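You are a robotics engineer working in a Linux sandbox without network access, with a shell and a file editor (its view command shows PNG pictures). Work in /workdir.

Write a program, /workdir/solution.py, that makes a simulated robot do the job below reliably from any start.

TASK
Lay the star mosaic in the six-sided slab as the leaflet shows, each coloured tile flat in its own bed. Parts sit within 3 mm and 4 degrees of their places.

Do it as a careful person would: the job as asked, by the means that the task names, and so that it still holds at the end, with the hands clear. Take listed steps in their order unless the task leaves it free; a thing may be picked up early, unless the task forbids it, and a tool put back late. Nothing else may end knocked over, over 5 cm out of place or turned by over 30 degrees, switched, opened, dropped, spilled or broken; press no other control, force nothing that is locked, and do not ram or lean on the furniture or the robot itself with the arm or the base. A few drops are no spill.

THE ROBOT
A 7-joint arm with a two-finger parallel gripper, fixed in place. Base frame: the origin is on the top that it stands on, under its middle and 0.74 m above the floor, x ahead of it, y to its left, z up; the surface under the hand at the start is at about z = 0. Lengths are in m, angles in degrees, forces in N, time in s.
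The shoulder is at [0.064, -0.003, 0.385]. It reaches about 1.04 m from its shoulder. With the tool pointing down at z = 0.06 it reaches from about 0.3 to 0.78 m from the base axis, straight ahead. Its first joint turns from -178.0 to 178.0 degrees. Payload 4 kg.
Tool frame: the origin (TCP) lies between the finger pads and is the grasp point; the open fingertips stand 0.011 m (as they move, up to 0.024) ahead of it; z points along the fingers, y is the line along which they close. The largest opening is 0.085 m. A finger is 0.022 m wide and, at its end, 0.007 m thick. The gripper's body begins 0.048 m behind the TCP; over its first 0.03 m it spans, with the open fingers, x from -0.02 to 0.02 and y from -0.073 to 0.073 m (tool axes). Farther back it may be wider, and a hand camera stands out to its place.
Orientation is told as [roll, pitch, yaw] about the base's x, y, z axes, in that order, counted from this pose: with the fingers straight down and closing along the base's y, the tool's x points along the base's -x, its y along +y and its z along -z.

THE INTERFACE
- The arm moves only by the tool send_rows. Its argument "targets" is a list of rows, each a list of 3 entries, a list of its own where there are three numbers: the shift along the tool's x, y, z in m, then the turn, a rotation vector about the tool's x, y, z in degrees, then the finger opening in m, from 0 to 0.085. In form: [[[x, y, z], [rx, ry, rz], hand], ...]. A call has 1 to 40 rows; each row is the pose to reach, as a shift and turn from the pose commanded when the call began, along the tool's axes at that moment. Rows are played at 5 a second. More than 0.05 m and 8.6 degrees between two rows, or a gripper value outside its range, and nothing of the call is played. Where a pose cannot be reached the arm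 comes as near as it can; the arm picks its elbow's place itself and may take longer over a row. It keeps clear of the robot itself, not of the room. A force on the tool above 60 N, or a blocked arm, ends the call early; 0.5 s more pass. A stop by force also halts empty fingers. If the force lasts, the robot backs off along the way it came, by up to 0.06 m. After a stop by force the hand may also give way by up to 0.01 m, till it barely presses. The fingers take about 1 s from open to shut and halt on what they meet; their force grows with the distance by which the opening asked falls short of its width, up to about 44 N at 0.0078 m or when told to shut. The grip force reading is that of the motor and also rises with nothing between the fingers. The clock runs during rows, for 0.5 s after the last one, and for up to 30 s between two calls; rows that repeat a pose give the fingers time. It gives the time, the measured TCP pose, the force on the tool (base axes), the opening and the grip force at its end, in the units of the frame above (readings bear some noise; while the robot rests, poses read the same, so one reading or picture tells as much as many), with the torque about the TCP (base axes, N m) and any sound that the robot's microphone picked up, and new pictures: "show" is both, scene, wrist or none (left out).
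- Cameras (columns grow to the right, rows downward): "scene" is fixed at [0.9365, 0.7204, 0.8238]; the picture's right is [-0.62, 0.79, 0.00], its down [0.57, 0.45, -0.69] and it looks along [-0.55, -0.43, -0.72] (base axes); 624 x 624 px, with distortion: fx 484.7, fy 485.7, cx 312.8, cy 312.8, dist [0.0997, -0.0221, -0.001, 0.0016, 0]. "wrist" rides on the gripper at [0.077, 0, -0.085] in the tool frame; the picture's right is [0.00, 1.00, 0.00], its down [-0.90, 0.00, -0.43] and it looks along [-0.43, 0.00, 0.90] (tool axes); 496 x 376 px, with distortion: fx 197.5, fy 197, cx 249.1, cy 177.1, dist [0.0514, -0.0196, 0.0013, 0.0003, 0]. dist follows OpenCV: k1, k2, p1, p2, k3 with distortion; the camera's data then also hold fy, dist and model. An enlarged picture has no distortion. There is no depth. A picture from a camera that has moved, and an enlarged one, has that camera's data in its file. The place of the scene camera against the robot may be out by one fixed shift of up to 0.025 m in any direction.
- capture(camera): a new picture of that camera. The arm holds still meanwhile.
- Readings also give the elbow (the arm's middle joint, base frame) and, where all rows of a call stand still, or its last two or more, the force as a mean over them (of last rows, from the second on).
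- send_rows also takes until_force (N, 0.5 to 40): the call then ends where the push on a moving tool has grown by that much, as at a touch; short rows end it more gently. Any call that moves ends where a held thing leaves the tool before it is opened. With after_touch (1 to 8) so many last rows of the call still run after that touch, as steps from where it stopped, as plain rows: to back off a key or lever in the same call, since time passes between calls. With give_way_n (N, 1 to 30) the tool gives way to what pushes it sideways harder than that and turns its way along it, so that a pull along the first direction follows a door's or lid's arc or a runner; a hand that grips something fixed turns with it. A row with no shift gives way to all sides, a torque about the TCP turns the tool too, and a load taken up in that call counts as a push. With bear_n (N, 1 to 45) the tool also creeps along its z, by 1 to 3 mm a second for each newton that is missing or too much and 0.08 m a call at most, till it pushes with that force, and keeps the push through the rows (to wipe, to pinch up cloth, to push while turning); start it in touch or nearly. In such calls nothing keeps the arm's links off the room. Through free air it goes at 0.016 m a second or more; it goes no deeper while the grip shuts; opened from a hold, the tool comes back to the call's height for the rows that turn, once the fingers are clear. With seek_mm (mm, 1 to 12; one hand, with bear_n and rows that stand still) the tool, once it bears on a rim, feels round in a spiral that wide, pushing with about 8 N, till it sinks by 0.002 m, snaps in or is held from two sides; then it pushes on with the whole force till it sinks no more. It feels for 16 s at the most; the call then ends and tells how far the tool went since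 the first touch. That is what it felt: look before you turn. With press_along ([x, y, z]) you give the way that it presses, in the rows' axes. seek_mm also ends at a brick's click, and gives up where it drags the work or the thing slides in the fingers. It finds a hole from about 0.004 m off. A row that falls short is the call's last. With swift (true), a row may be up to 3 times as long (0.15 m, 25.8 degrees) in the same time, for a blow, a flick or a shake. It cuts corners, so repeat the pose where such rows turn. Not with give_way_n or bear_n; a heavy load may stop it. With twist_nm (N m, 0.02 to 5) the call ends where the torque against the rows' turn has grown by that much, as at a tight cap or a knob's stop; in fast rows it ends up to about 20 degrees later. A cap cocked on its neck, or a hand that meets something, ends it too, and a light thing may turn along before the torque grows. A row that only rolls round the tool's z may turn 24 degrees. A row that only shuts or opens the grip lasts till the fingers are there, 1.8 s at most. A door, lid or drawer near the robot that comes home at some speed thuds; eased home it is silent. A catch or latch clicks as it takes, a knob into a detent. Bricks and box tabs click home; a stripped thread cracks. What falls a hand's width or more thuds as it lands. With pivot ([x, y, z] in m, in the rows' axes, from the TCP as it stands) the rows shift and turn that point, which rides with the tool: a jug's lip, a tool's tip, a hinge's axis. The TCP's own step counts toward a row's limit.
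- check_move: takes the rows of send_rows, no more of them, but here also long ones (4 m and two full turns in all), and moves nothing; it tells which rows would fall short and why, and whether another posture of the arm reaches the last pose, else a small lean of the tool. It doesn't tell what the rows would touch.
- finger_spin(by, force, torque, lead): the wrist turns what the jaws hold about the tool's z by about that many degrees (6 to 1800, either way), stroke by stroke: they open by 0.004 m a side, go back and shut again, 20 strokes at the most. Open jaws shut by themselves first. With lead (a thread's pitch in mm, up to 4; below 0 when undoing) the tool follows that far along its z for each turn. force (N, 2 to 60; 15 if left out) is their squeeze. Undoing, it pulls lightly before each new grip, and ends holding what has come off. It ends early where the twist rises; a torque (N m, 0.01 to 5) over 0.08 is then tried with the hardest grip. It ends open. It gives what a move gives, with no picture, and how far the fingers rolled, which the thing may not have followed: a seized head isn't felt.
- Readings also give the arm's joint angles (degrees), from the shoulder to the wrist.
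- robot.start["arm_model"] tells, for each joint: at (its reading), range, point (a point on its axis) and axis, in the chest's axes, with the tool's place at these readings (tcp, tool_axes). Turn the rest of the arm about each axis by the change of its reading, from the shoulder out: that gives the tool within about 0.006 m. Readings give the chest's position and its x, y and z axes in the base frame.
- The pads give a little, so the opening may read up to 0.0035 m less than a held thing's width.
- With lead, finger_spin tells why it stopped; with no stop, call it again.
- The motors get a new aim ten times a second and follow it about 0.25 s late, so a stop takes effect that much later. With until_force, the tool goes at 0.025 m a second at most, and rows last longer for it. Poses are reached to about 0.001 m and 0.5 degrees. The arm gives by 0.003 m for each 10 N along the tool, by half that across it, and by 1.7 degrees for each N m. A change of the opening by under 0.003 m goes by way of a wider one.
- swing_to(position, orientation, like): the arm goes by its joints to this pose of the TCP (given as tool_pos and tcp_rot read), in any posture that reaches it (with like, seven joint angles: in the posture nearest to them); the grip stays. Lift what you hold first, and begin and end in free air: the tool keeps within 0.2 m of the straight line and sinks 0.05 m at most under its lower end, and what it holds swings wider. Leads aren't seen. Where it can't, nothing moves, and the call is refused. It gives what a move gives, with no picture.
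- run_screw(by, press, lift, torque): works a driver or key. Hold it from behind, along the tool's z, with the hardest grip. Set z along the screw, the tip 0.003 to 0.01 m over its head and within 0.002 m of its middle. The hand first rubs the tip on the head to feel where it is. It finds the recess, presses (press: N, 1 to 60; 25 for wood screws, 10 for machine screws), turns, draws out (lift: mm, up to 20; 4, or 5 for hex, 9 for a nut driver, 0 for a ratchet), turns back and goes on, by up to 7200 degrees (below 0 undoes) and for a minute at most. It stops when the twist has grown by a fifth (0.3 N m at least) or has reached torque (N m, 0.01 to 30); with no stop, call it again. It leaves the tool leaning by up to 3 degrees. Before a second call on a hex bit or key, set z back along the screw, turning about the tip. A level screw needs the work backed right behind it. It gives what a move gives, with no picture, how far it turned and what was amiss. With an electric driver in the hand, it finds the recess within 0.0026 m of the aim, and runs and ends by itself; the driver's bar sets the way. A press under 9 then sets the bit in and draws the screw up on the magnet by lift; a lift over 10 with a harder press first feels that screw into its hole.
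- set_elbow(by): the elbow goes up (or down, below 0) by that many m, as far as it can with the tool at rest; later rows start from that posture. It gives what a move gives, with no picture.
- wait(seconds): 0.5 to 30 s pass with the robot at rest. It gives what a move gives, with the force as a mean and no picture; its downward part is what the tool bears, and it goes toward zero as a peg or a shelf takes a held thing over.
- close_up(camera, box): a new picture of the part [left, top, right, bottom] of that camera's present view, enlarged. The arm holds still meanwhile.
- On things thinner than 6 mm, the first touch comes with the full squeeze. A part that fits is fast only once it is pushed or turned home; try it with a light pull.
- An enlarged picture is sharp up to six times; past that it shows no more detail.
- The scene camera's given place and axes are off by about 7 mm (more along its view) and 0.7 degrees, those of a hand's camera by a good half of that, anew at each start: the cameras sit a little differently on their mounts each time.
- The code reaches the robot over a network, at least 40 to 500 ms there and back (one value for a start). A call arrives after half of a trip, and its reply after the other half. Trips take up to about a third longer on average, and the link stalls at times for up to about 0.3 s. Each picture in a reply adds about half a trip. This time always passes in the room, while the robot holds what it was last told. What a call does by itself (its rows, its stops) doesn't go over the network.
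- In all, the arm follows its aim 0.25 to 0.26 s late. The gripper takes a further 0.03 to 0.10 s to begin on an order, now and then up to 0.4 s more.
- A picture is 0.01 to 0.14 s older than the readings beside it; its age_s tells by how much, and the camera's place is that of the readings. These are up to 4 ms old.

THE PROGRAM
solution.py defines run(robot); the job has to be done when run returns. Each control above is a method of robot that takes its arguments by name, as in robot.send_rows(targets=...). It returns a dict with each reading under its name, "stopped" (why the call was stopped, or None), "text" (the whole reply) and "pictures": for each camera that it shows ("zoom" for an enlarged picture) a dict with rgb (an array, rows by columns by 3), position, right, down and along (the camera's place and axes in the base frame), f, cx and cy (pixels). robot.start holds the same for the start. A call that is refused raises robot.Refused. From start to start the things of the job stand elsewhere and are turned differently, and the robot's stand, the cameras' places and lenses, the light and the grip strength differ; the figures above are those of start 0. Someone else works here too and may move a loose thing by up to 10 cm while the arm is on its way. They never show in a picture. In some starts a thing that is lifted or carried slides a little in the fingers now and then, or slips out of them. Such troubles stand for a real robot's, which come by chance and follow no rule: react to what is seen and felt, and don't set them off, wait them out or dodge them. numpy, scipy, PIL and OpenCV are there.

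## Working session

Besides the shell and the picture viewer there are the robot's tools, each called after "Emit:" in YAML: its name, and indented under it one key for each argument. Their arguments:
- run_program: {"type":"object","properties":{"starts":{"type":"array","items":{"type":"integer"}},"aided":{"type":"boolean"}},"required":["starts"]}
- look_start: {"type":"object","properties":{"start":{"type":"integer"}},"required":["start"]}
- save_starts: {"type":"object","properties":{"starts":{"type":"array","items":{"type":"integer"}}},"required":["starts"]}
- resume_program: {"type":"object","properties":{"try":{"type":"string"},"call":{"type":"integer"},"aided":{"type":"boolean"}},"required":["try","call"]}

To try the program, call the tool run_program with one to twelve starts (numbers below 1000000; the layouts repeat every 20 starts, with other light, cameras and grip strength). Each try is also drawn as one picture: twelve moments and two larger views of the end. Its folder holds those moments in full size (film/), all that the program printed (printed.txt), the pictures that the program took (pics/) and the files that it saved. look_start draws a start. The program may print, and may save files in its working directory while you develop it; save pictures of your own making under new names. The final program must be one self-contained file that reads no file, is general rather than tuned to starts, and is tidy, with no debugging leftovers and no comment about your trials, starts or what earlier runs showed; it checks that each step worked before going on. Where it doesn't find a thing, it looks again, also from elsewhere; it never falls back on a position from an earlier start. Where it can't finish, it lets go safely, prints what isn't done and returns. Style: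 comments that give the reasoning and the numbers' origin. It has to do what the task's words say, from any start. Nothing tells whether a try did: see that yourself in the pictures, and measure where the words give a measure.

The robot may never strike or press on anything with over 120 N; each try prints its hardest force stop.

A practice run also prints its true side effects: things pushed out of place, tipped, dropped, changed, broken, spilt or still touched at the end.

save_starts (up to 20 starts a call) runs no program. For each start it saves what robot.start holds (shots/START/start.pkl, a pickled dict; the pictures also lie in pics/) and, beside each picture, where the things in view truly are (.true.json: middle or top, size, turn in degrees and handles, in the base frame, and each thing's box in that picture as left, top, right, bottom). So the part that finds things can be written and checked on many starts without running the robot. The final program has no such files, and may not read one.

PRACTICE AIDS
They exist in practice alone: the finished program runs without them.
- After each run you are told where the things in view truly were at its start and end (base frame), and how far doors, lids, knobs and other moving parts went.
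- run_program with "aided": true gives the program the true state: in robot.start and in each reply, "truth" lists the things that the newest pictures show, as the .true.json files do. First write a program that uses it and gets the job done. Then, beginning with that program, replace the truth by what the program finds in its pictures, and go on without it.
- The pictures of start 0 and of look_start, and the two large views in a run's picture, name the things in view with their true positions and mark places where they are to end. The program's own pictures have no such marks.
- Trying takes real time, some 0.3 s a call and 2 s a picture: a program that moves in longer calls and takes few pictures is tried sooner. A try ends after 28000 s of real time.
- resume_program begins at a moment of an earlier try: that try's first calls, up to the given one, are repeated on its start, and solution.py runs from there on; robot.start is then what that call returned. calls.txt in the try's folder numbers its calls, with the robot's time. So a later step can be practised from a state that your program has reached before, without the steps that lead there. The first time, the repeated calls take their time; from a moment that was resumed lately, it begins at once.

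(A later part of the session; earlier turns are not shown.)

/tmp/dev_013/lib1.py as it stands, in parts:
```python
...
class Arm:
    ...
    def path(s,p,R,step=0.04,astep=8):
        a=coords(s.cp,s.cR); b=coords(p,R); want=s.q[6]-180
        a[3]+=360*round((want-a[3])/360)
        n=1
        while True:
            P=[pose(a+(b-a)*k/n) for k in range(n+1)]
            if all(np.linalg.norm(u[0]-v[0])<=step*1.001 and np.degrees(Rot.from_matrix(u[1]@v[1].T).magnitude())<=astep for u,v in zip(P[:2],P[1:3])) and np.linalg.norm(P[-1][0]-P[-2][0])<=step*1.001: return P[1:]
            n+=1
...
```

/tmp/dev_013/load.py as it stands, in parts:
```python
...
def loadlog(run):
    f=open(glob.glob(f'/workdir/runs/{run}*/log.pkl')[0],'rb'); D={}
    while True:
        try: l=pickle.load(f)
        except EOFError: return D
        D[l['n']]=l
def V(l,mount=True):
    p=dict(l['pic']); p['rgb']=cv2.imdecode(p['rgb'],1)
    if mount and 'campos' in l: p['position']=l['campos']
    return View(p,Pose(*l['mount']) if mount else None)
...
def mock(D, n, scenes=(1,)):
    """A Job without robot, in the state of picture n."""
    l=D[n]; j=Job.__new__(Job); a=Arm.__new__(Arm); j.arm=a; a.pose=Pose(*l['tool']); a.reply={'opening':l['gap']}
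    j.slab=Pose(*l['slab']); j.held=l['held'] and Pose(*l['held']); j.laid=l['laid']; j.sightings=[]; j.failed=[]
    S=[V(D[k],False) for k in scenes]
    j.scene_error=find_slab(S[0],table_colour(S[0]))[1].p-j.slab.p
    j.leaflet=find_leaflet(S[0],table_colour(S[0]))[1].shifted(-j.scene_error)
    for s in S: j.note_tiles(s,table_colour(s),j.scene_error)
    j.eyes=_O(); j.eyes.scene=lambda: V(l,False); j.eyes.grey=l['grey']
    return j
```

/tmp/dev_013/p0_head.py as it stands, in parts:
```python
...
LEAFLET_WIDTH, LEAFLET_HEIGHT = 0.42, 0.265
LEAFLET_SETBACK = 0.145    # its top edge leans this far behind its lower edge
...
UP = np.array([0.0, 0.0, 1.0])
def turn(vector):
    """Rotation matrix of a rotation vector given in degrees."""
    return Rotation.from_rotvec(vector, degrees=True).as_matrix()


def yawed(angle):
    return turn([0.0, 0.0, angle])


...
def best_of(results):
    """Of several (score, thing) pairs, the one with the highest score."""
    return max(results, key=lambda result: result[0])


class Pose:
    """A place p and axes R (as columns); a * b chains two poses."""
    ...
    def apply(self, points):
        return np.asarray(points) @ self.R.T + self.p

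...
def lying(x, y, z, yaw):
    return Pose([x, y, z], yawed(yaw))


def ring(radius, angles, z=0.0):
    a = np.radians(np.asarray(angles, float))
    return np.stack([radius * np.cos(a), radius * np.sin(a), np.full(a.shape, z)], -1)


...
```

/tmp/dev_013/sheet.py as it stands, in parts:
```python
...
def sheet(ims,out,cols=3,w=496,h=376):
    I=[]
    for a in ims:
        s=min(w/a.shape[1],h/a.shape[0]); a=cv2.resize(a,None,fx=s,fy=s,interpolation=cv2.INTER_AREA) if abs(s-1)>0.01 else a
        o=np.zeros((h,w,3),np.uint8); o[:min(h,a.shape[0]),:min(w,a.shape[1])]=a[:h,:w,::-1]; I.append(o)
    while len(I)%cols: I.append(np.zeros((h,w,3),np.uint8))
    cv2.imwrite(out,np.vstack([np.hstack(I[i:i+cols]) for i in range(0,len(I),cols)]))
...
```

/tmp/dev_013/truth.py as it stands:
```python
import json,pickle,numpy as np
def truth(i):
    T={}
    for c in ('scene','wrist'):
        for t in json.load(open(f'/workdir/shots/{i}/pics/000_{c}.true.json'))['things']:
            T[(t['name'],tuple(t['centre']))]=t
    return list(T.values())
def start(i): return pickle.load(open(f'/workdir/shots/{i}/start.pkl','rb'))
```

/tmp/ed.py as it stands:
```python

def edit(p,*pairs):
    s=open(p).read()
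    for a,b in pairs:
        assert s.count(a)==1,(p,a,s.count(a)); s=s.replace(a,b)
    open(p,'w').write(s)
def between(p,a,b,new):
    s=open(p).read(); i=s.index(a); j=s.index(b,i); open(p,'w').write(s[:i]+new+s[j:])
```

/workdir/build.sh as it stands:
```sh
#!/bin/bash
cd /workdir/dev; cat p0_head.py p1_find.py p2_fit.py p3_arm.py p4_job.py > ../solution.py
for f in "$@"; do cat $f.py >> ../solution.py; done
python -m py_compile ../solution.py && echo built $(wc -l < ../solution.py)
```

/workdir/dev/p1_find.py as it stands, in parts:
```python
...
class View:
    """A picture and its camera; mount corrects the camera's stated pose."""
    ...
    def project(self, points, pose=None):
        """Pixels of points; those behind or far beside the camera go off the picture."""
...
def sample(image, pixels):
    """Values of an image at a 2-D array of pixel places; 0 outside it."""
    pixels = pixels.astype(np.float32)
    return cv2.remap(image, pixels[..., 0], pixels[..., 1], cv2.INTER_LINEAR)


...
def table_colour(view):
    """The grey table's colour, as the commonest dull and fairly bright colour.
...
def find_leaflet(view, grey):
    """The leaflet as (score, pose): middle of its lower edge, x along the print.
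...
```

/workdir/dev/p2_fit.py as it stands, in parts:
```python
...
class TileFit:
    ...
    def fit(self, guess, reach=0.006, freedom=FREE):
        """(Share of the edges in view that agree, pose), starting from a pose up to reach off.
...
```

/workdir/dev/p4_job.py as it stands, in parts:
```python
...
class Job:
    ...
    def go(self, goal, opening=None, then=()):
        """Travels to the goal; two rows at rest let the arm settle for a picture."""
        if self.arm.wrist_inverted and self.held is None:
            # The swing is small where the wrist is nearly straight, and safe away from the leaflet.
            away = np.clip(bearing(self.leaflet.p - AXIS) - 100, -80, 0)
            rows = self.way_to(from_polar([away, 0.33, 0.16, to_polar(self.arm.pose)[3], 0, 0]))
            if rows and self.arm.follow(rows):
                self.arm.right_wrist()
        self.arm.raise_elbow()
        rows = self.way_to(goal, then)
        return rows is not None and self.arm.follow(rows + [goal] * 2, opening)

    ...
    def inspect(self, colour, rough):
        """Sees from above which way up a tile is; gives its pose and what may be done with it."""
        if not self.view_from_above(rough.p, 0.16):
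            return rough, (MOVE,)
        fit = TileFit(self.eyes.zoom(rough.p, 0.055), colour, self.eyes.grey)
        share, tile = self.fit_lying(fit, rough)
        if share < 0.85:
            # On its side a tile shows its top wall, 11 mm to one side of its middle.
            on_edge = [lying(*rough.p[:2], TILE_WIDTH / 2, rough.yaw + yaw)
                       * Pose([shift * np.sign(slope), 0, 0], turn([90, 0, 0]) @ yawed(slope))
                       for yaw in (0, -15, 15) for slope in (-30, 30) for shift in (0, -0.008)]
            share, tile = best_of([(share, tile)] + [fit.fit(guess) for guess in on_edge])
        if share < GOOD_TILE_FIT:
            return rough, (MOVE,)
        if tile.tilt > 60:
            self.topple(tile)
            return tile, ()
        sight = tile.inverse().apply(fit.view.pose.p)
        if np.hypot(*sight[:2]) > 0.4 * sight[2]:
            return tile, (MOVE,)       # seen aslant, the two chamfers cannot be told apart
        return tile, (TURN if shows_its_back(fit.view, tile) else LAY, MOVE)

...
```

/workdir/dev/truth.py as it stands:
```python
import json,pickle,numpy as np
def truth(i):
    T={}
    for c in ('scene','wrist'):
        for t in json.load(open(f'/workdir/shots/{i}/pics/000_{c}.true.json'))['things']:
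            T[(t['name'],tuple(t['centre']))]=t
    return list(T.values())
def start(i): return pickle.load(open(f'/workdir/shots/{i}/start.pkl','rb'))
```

```bash
cd /workdir && show(){ awk '/^fill/{if(n>1)printf "%s",buf; buf="";n=0} {buf=buf $0 "\n"} /^  (take|inspect) /{n++} END{}' $1 | grep -v "CHECK\|feel -> True\|grip 0\|ELBOW\|colour_of\|= -> True" | sed 's/ j\[.*//' | cut -c1-130; }; show runs/014_start129/out.txt | awk '/^fill/{k++} {a[k]=a[k] $0 "\n"} /topple|its_back -> True/{m[k]=1} END{for(i=1;i<=k;i++) if(m[i]) printf "%s", a[i]}'; echo =========; show runs/014_start133/out.txt | awk '/^fill/{k++} {a[k]=a[k] $0 "\n"} /topple|its_back -> True/{m[k]=1} END{for(i=1;i<=k;i++) if(m[i]) printf "%s", a[i]}' | grep -v "go -> True" 
```

```text
fill red 90 @124
  go -> True [-36.75, 0.36, 0.15, -187.28, 0.0, 0.0]
  note_tiles -> (r1.32(409,-263),b1.04(207,-183)) #25 n=2
  take red <408.7 -263.0 9.0 y130.0 t0.0> 90 (lay,move) @128
    go -> True [-37.02, 0.44, 0.06, -162.98, 0.0, 0.0]
    best -> (0.993,<410.5 -263.8 7.0 y131.5 t0.0>) #26 [err [ 0.5  0.2 -0. ] y0.5 tilt0 red ti]
    go -> True [-36.96, 0.44, 0.06, -161.5, -0.0, -0.0]
    close_on <410.5 -263.8 7.0 y131.5 t0.0> (<410.5 -263.8 31.6 y-18.5 t0.0>,120,lay) @132
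  = -> (<410.5 -263.8 31.6 y-18.5 t0.0>,120,lay) 
  lay red 90 @137
      STOPPED stopped in row 7: the held thing left the tool; the commanded pose is  [1.0, -1.4, 0.1]
    go -> False [49.63, 0.31, 0.07, -195.57, 0.0, -0.0]
  = -> False 
  go -> True [-11.78, 0.32, 0.14, -169.85, 0.0, 0.0]
  note_tiles -> (t1.43(404,-64),r1.25(488,-92)) #27 n=2
  inspect red <488.2 -91.9 9.0 y10.0 t0.0> @140
    go -> True [-14.64, 0.36, 0.09, -167.19, 0.0, 0.0]
    best -> (0.368,<488.6 -96.8 15.4 y20.7 t12.0>) #28 [err [-6.4 -7.8 -3.6] y17.7 tilt90 red ti]
    topple <494.3 -88.4 17.6 y2.8 t89.7> @142
      go -> True [-15.2, 0.45, 0.08, -252.16, 0.0, 0.0]
    = -> None 
  = -> (<494.3 -88.4 17.6 y2.8 t89.7>,()) 
  take red <494.3 -88.4 17.6 y2.8 t89.7> 90 () @151
  = -> None 
  go -> True [-0.88, 0.43, 0.14, -266.46, 0.0, 0.0]
  note_tiles -> (r1.48(492,-66),t1.48(406,-64),w1.47(564,-38)) #29 n=3
  inspect red <492.3 -66.4 9.0 y160.0 t0.0> @153
    go -> True [1.99, 0.44, 0.09, -277.43, 0.0, 0.0]
    best -> (1.000,<492.7 -66.3 5.2 y156.1 t1.0>) #30 [err [-0.3 -0.3 -1.8] y0.1 tilt180 red ti]
    shows_its_back -> True [err [-0.3 -0.3  0. ] y0.1 tilt180 red ti]
  = -> (<492.7 -66.3 7.0 y156.1 t1.0>,(turn,move)) 
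  take red <492.7 -66.3 7.0 y156.1 t1.0> 90 (turn,move) @156
    go -> True [-11.21, 0.46, 0.05, -222.9, 29.62, 32.66]
    best -> (0.977,<492.0 -64.8 7.0 y156.1 t0.0>) #31 [err [-1.   1.2  0. ] y0.1 tilt180 red ti]
    go -> True [-11.13, 0.46, 0.05, -222.73, 30.54, 33.05]
    close_on <492.0 -64.8 7.0 y156.1 t0.0> (<496.7 -71.2 26.7 y-53.9 t45.0>,60,turn) @161
  = -> (<496.7 -71.2 26.7 y-53.9 t45.0>,60,turn) 
  set_down True @166
    go -> True [7.93, 0.45, 0.06, -277.93, -64.38, 8.96]
      STOPPED stopped in row 9: the force on the tool changed by as much as was aske [0.2, -1.0, -0.1]
    feel -> False err [0.8 0.9 4.9] F[0.2, -1.0, -0.1]
  = -> None 
  go -> True [13.42, 0.47, 0.14, -288.17, 0.0, 0.0]
  note_tiles -> (r1.44(507,58),w1.05(561,-30)) #33 n=2
  inspect red <507.2 58.2 9.0 y50.0 t0.0> @181
    go -> True [16.75, 0.48, 0.09, -297.7, 0.0, 0.0]
    best -> (0.974,<508.4 60.1 7.0 y44.3 t0.0>) #34 [err [ 0.4  1.1 -0. ] y0.3 tilt0 red ti]
    shows_its_back -> False [err [0.4 1.1 0. ] y0.3 tilt0 red ti]
  = -> (<508.4 60.1 7.0 y44.3 t0.0>,(lay,move)) 
  take red <508.4 60.1 7.0 y44.3 t0.0> 90 (lay,move) @183
    go -> True [7.63, 0.45, 0.06, -293.29, 0.0, 0.0]
    best -> (0.949,<508.3 59.1 7.0 y44.5 t0.0>) #35 [err [ 0.3  0.1 -0. ] y0.5 tilt0 red ti]
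    go -> True [7.51, 0.45, 0.06, -292.99, -0.0, 0.0]
    close_on <508.3 59.1 7.0 y44.5 t0.0> (<508.3 59.1 31.6 y-105.5 t0.0>,120,lay) @186
    = -> False 
  = -> None 
  go -> True [16.59, 0.49, 0.14, -301.54, 0.0, 0.0]
  note_tiles -> (r1.42(506,58)) #36 n=1
  inspect red <506.4 58.1 9.0 y50.0 t0.0> @193
    go -> True [15.57, 0.5, 0.09, -309.56, 0.0, 0.0]
    best -> (0.974,<507.5 58.6 7.0 y43.2 t0.0>) #37 [err [ 0.5  0.6 -0. ] y0.2 tilt0 red ti]
    shows_its_back -> False [err [0.5 0.6 0. ] y0.2 tilt0 red ti]
  = -> (<507.5 58.6 7.0 y43.2 t0.0>,(lay,move)) 
  take red <507.5 58.6 7.0 y43.2 t0.0> 90 (lay,move) @195
    go -> True [7.46, 0.45, 0.06, -174.23, 0.0, 0.0]
    best -> (0.987,<507.2 58.5 7.0 y43.0 t0.0>) #38 [err [ 0.2  0.5 -0. ] y0.0 tilt0 red ti]
    go -> True [7.45, 0.45, 0.06, -174.4, 0.0, -0.0]
    close_on <507.2 58.5 7.0 y43.0 t0.0> (<507.2 58.5 31.6 y13.0 t0.0>,60,lay) @203
  = -> (<507.2 58.5 31.6 y13.0 t0.0>,60,lay) 
  lay red 90 @210
    go -> True [49.61, 0.31, 0.07, -255.55, -0.0, -0.0]
      best -> (0.978,<263.7 236.8 50.2 y3.8 t0.0>) #39 [err [-0.3 -0.2  0.2] y-0.2 tilt1 red ti]
    measure_held -> True <0.2 -0.0 25.1 y-29.7 t0.4>
    fit_slab -> (1.000,<305.7 241.0 -0.0 y94.0 t0.0>) #40 [err [-0.3 -0.  -9. ] y0.0 tilt0 six-si]
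  seated red 90 @220
    go -> True [49.6, 0.31, 0.07, -255.54, 0.0, 0.0]
    STOPPED stopped in row 7: the force on the tool changed by as much as was aske [0.1, -0.6, 0.9]
    PAT rise -0.3 [0.1, -0.6, 0.9] [err [0.4 0.3 0.3] y29.1 tilt0 red ti]
=========
fill red 90 @158
  note_tiles -> (r1.42(491,94)) #25 n=1
  take red <490.9 94.0 9.0 y80.0 t0.0> 90 (lay,move) @161
    best -> (0.956,<491.4 95.0 7.0 y80.8 t0.0>) #26 [err [ 0.4 -0.  -0. ] y-0.2 tilt0 red ti]
    close_on <491.4 95.0 7.0 y80.8 t0.0> (<491.4 95.0 31.6 y110.8 t0.0>,120,lay) @167
  = -> (<491.4 95.0 31.6 y110.8 t0.0>,120,lay) 
  lay red 90 @174
      STOPPED stopped in row 9: the held thing left the tool; the commanded pose is  [1.5, 0.0, 0.3]
    go -> False [40.8, 0.31, 0.07, -190.82, -0.0, -0.0]
  = -> False 
  note_tiles -> (r1.50(397,168),t1.23(259,-18)) #27 n=2
  inspect red <397.5 167.6 9.0 y20.0 t0.0> @179
    best -> (0.966,<395.7 170.5 28.3 y22.4 t24.6>) #28 [err [-0.3 -0.5  0.3] y0.4 tilt24 red ti]
  = -> (<395.7 170.5 28.3 y22.4 t24.6>,(move)) 
  take red <395.7 170.5 28.3 y22.4 t24.6> 90 (move) @182
    best -> (0.980,<395.5 170.8 27.7 y22.7 t23.6>) #29 [err [-0.5 -0.2 -0.3] y0.7 tilt24 red ti]
    close_on <395.5 170.8 27.7 y22.7 t23.6> (<401.9 163.5 51.0 y54.1 t22.0>,120,move) @188
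  = -> (<401.9 163.5 51.0 y54.1 t22.0>,120,move) 
  set_down False @194
      STOPPED stopped in row 9: the force on the tool changed by as much as was aske [0.2, 0.5, 1.1]
    feel -> False err [-1.2 -1.4  3.7] F[0.2, 0.5, 1.1]
  = -> None 
  note_tiles -> (r1.42(540,177)) #31 n=1
  inspect red <539.5 176.7 9.0 y120.0 t0.0> @207
    best -> (0.921,<540.4 177.1 7.0 y120.5 t0.0>) #32 [err [ 0.4  0.1 -0. ] y0.5 tilt0 red ti]
    shows_its_back -> False [err [0.4 0.1 0. ] y0.5 tilt0 red ti]
  = -> (<540.4 177.1 7.0 y120.5 t0.0>,(lay,move)) 
  take red <540.4 177.1 7.0 y120.5 t0.0> 90 (lay,move) @210
    best -> (0.987,<539.9 177.2 7.0 y120.6 t0.0>) #33 [err [-0.1  0.2 -0. ] y0.6 tilt0 red ti]
    close_on <539.9 177.2 7.0 y120.6 t0.0> (<539.9 177.2 31.6 y150.6 t0.0>,120,lay) @215
  = -> (<539.9 177.2 31.6 y150.6 t0.0>,120,lay) 
  lay red 90 @222
      STOPPED stopped in row 8: the held thing left the tool; the commanded pose is  [-1.0, 0.2, -0.5]
    go -> False [40.79, 0.31, 0.07, -190.81, -0.0, -0.0]
  = -> False 
  note_tiles -> (r1.46(446,226)) #34 n=1
  inspect red <446.0 225.9 9.0 y70.0 t0.0> @227
    best -> (0.647,<445.8 227.7 19.1 y67.6 t22.0>) #35 [err [-0.2 -0.3  1.1] y-1.4 tilt47 red ti]
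    topple <443.7 220.2 33.8 y67.1 t89.0> @229
    = -> None 
  = -> (<443.7 220.2 33.8 y67.1 t89.0>,()) 
  take red <443.7 220.2 33.8 y67.1 t89.0> 90 () @240
  = -> None 
  note_tiles -> (t1.48(546,366),r1.45(446,226)) #36 n=2
  inspect red <445.7 226.2 9.0 y70.0 t0.0> @242
    best -> (0.557,<445.5 227.5 18.9 y67.5 t21.1>) #37 [err [-0.5 -0.5  0.9] y-1.5 tilt47 red ti]
    topple <445.3 225.6 22.0 y88.7 t89.4> @245
    = -> None 
  = -> (<445.3 225.6 22.0 y88.7 t89.4>,()) 
  take red <445.3 225.6 22.0 y88.7 t89.4> 90 () @254
  = -> None 
  note_tiles -> (t1.48(545,366),r1.42(457,228)) #38 n=2
  inspect red <457.3 227.6 9.0 y60.0 t0.0> @256
    best -> (1.000,<458.9 227.6 5.4 y64.0 t2.6>) #39 [err [-0.1 -0.4 -1.6] y-0.0 tilt0 red ti]
    shows_its_back -> False [err [-0.1 -0.4  0. ] y-0.0 tilt0 red ti]
  = -> (<458.9 227.6 7.0 y64.0 t2.6>,(lay,move)) 
  take red <458.9 227.6 7.0 y64.0 t2.6> 90 (lay,move) @259
    best -> (0.940,<458.4 227.7 6.1 y63.8 t2.4>) #40 [err [-0.6 -0.3 -0.9] y-0.2 tilt0 red ti]
    best -> (1.000,<458.9 227.9 6.6 y64.1 t0.7>) #41 [err [-0.1 -0.1 -0.4] y0.1 tilt0 red ti]
    best -> (0.993,<458.8 228.1 6.9 y63.9 t1.3>) #42 [err [-0.2  0.1 -0.1] y-0.1 tilt0 red ti]
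    close_on <458.8 228.1 7.0 y63.9 t1.3> (<462.0 229.8 36.0 y34.2 t31.2>,60,move) @276
  = -> (<462.0 229.8 36.0 y34.2 t31.2>,60,move) 
  set_down False @283
      STOPPED stopped in row 21: the held thing left the tool; the commanded pose is [-0.1, -1.2, 0.7]
    go -> False [28.37, 0.59, 0.07, -43.37, -20.6, -21.81]
  = -> None 
  note_tiles -> (r1.41(577,280)) #44 n=1
  inspect red <577.5 280.4 9.0 y20.0 t0.0> @293
    best -> (0.947,<577.2 281.6 7.0 y17.3 t0.0>) #45 [err [ 0.2  0.6 -0. ] y0.3 tilt0 red ti]
    shows_its_back -> False [err [0.2 0.6 0. ] y0.3 tilt0 red ti]
  = -> (<577.2 281.6 7.0 y17.3 t0.0>,(lay,move)) 
  take red <577.2 281.6 7.0 y17.3 t0.0> 90 (lay,move) @295
    best -> (0.993,<576.3 281.6 7.0 y16.8 t0.0>) #46 [err [-0.7  0.6 -0. ] y-0.2 tilt0 red ti]
    close_on <576.3 281.6 7.0 y16.8 t0.0> (<576.3 281.6 31.6 y166.8 t0.0>,60,lay) @301
  = -> (<576.3 281.6 31.6 y166.8 t0.0>,60,lay) 
  lay red 90 @309
      best -> (0.933,<292.2 199.7 48.3 y-0.4 t0.0>) #47 [err [ 0.2 -0.3  0.3] y-0.4 tilt1 red ti]
    measure_held -> True <-1.3 0.0 24.8 y150.4 t0.4>
    fit_slab -> (1.000,<335.1 199.6 0.0 y90.0 t0.0>) #48 [err [ 0.1 -0.4 -9. ] y0.0 tilt0 six-si]
  seated red 90 @321
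    STOPPED stopped in row 8: the force on the tool changed by as much as was aske [0.4, -0.7, 0.2]
    PAT rise -0.3 [0.4, -0.7, 0.2] [err [-0.5  0.1  0.3] y-30.0 tilt0 red ti]
```

```bash
cd /workdir && grep -A8 "close_on <508.3" runs/014_start129/out.txt | cut -c1-200; grep -h -A6 "close_on" runs/01[34]*/out.txt | grep -B5 "^    = -> False" | cut -c1-150 | head -60
```

```text
    close_on <508.3 59.1 7.0 y44.5 t0.0> (<508.3 59.1 31.6 y-105.5 t0.0>,120,lay) @186
      feel -> True err [0.7 0.9 1.3] F[0.3, -0.5, 0.0]
      feel -> True err [-0.2  0.2  0.1] F[0.4, 0.0, 0.2]
      grip 0.000 -> None 0.0383
    = -> False 
  = -> None 
  go -> True [16.59, 0.49, 0.14, -301.54, 0.0, 0.0] j[7, 44, -15, 97, 16, 41, -135] sunk0.00
  note_tiles -> (r1.42(506,58)) #36 n=1
  inspect red <506.4 58.1 9.0 y50.0 t0.0> @193
    close_on <539.0 291.8 7.0 y90.0 t0.0> (<539.0 291.8 31.6 y60.0 t0.0>,60,lay) @225
      feel -> True err [ 1.3 -0.6 -1.8] F[0.3, 0.1, -0.3]
      feel -> True err [0.1 0.2 0.4] F[0.4, -0.4, -0.9]
      grip 0.000 -> None 0.0386
      STOPPED stopped in row 3: the held thing left the tool; the commanded pose is  [0.4, 0.3, 1.9]
    = -> False 
--
--
    close_on <395.1 -90.9 15.0 y16.1 t0.0> (<395.1 -90.9 39.6 y-13.9 t0.0>,60,lay) @466
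      feel -> True err [-0.6  0.8 -1.9] F[-1.1, 0.4, -0.8]
      feel -> True err [-0.5 -0.6  0. ] F[-0.2, -0.2, -0.1]
      grip 0.000 -> None 0.0384
    = -> False 
--
--
    close_on <192.8 -144.6 7.0 y111.5 t0.0> (<194.2 -145.7 32.2 y-38.5 t10.0>,120,lay) @184
      feel -> True err [-0.7 -0.2 -0.3] F[0.2, 0.5, 0.2]
      grip 0.000 -> None 0.0
      grip 0.056 -> None 0.0559
    = -> False 
--
--
    close_on <508.3 59.1 7.0 y44.5 t0.0> (<508.3 59.1 31.6 y-105.5 t0.0>,120,lay) @186
      feel -> True err [0.7 0.9 1.3] F[0.3, -0.5, 0.0]
      feel -> True err [-0.2  0.2  0.1] F[0.4, 0.0, 0.2]
      grip 0.000 -> None 0.0383
    = -> False 
--
--
    close_on <328.7 -147.6 15.0 y60.1 t0.0> (<328.7 -147.6 36.6 y90.1 t0.0>,120,lay) @87
      feel -> True err [-0.1  0.9  0.3] F[-0.7, 0.1, 0.5]
      grip 0.000 -> None 0.0384
      STOPPED stopped in row 3: the held thing left the tool; the commanded pose is  [0.1, 0.4, 0.0]
    = -> False 
--
--
    close_on <350.5 393.5 15.0 y14.6 t0.0> (<350.5 393.5 39.6 y164.6 t0.0>,60,lay) @295
      feel -> True err [ 0.4 -1.  -1. ] F[1.0, 0.1, -0.3]
      feel -> True err [-0.3  0.4  0.1] F[-0.1, -0.5, -0.4]
      grip 0.000 -> None 0.0382
    = -> False 
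```

```bash
cd /workdir && grep -B12 -A14 "close_on <192.8 -144.6" runs/013_start128/out.txt | grep -v CHECK| cut -c1-190
```

```text
    go -> True [12.99, 0.27, 0.1, -169.05, 0.0, 0.0] j[14, 38, 2, 140, -26, 3, 37] sunk0.00
    fit_slab -> (0.417,<350.8 94.9 0.0 y86.0 t0.0>) #23 [err [-1.2  0.9 -9. ] y1.0 tilt0 six-si]
    seatfit 0.95 <-1.2 -0.0 0.4 y-0.2 t0.0> #23 [err [-1.2  0.9  0.2] y0.8 tilt0 yellow]
  = -> True 
= -> True 
fill red 90 @170
  go -> True [-64.11, 0.25, 0.14, -44.69, 0.0, 0.0] j[-73, 27, -12, 143, 26, 12, 109] sunk0.00
  note_tiles -> (b1.50(111,-210),r1.31(191,-146)) #24 n=2
  take red <190.7 -145.6 9.0 y110.0 t0.0> 90 (lay,move) @175
    go -> True [-47.81, 0.2, 0.06, -172.19, -1.36, 9.91] j[-45, 45, 3, 143, -30, 2, 37] sunk-0.00
    best -> (0.987,<192.8 -144.6 7.0 y111.5 t0.0>) #25 [err [-0.2 -0.6 -0. ] y0.5 tilt0 red ti]
    go -> True [-47.12, 0.2, 0.06, -171.41, -1.49, 9.89] j[-44, 46, 3, 142, -30, 2, 37] sunk-0.00
    close_on <192.8 -144.6 7.0 y111.5 t0.0> (<194.2 -145.7 32.2 y-38.5 t10.0>,120,lay) @184
      feel -> True err [-0.7 -0.2 -0.3] F[0.2, 0.5, 0.2]
      grip 0.000 -> None 0.0
      grip 0.056 -> None 0.0559
    = -> False 
  = -> None 
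  go -> True [-63.76, 0.24, 0.14, -44.33, 0.0, 0.0] j[-71, 27, -10, 144, 27, 10, 107] sunk0.00
  note_tiles -> (b1.50(111,-210),r1.37(103,-132)) #26 n=2
  go -> True [-86.02, 0.22, 0.13, -30.8, -2.42, 9.7] j[-95, 32, -16, 138, 25, 23, 120] sunk0.00
  note_tiles -> (b1.45(109,-212),r1.19(97,-132)) #27 n=2
  inspect red <96.7 -131.6 9.0 y120.0 t0.0> @201
    go -> True [-93.75, 0.2, 0.08, -40.67, -3.31, 9.44] j[-88, 43, 2, 144, 28, 2, 108] sunk-0.00
    best -> (0.619,<98.0 -125.4 7.0 y110.3 t0.0>) #28 [err [-1.   0.6 -0. ] y0.3 tilt0 red ti]
  = -> (<96.7 -131.6 9.0 y120.0 t0.0>,(move)) 
  take red <96.7 -131.6 9.0 y120.0 t0.0> 90 (move) @204
```

```bash
cd /workdir && cat dev/leaf.py; python - <<'E'
import sys; sys.path.insert(0,'/tmp')
from ed import *
p='dev/p4_job.py'
edit(p,
('''            share, tile = best_of([(share, tile)] + [fit.fit(guess) for guess in on_edge])
''','''            # Or it leans steeply on the slab or on another tile.
            propped = [Pose(rough.p * [1, 1, 0] + height * UP, turn(ring(tilt, rough.yaw + hinge)) @ yawed(rough.yaw))
                       for tilt, height in ((30, 0.02), (50, 0.02), (35, 0.032)) for hinge in range(30, 390, 60)]
            share, tile = best_of([(share, tile)] + [fit.fit(guess) for guess in on_edge + propped])
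'''),
("if self.arm.wrist_inverted and self.held is None:","if self.arm.wrist_inverted and self.leaflet and not self.held:"))
E
cat > /tmp/a.py <<'E'
exec(open('/workdir/dev/load.py').read())
D=loadlog('014_start133')
for n,r in ((35,(446.0,225.9,70)),(37,(445.7,226.2,70))):
    j=mock(D,n); j.view_from_above=lambda *a: True; j.eyes.zoom=lambda *a: V(D[n]); j.topple=lambda t: print('topple')
    t0=time.time(); t,u=j.inspect('red',lying(r[0]/1000,r[1]/1000,.009,r[2])); print(t.p,t.yaw,t.tilt,u,time.time()-t0)
E
sed -i 's/j.sightings=\[\]; j.failed=\[\]/j.sightings=[]; j.failed=[]; j.tumbled=set()/' dev/load.py; python /tmp/a.py
```

```text
import sys; sys.path.insert(0,'dev')
from truth import *; from sheet import sheet
import cv2
from scipy.optimize import least_squares
# leaflet corners in the zoom of run 002 (start 8)
c=json.load(open('runs/002_start8/pics/001_zoom.json')); im=cv2.imread('runs/002_start8/pics/001_zoom.png')[...,::-1]
A=np.array([c['right'],c['down'],c['along']]); C=np.array(c['position'])
def pr(P,d): q=(np.array(P)+d-C)@A.T; return np.c_[c['f']*q[:,0]/q[:,2]+c['cx'],c['f']*q[:,1]/q[:,2]+c['cy']]
uv=np.array([[9,459],[465,473],[589,156],[37,141]])
def quad(x):
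    y=np.radians(88); u=np.array([np.cos(y),np.sin(y),0]); v=np.array([np.sin(y),-np.cos(y),0]); o=np.array([0.119,0.462,0])+0.0965*v
    t=-x[3]*v+[0,0,0.265]
    return np.array([o-0.21*u,o+0.21*u,o+0.21*u+t,o-0.21*u+t])
r=least_squares(lambda x:(pr(quad(x),x[:3])-uv).ravel(),[0,0,0,0.13]); print(r.x,r.fun.round(1))
H=cv2.getPerspectiveTransform(uv.astype(np.float32),np.float32([[0,594],[840,594],[840,0],[0,0]]))
w=cv2.warpPerspective(np.ascontiguousarray(im),H,(840,594))
for x in range(0,840,100): cv2.line(w,(x,585),(x,594),(255,0,0))
cv2.imwrite('view/a.png',w[...,::-1])
[0.44627624 0.22791851 0.01759928] 68.39263381554161 46.894257938086916 ('move',) 1.3684732913970947
topple
[0.44522749 0.2258368  0.02304178] 88.49169260753267 88.96291718091715 () 1.7628648281097412
```

```bash
cd /workdir && cat > /tmp/a.py <<'E'
exec(open('/workdir/dev/load.py').read())
ims=[]
for i in range(20):
    v=View(start(i)['pictures']['scene']); s,L=find_leaflet(v,table_colour(v))
    x,t=np.meshgrid(np.linspace(-0.22,0.22,380),np.linspace(1.03,-0.03,270))
    P=np.stack([x,t*LEAFLET_SETBACK,t*LEAFLET_HEIGHT],-1)
    ims.append(sample(v.rgb,v.project(L.apply(P))).clip(0,255).astype(np.uint8))
sheet(ims,'/workdir/view/a.png',5,380,270)
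E
python /tmp/a.py
```

```text
(no output)
```

View /workdir/view/a.png

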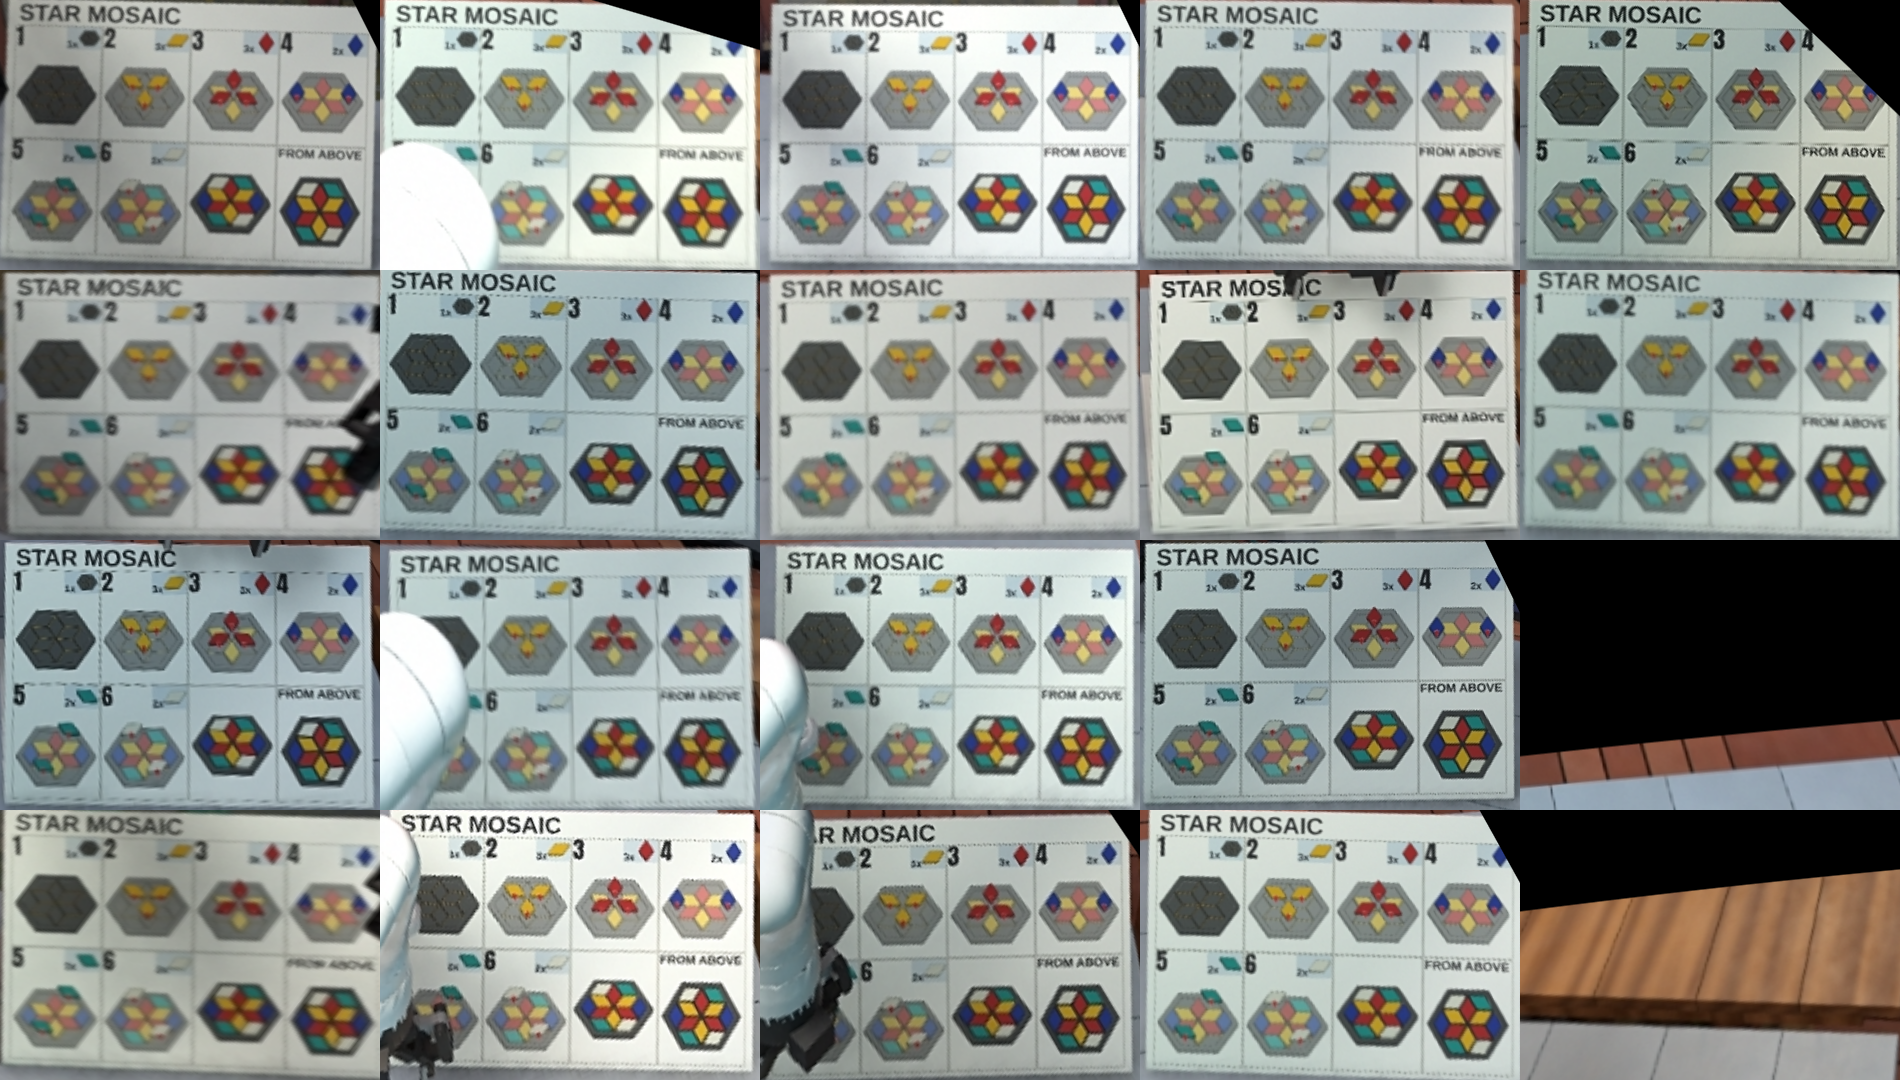

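```bash
cd /workdir && ./build.sh devtail
```

```text
built 1708
```

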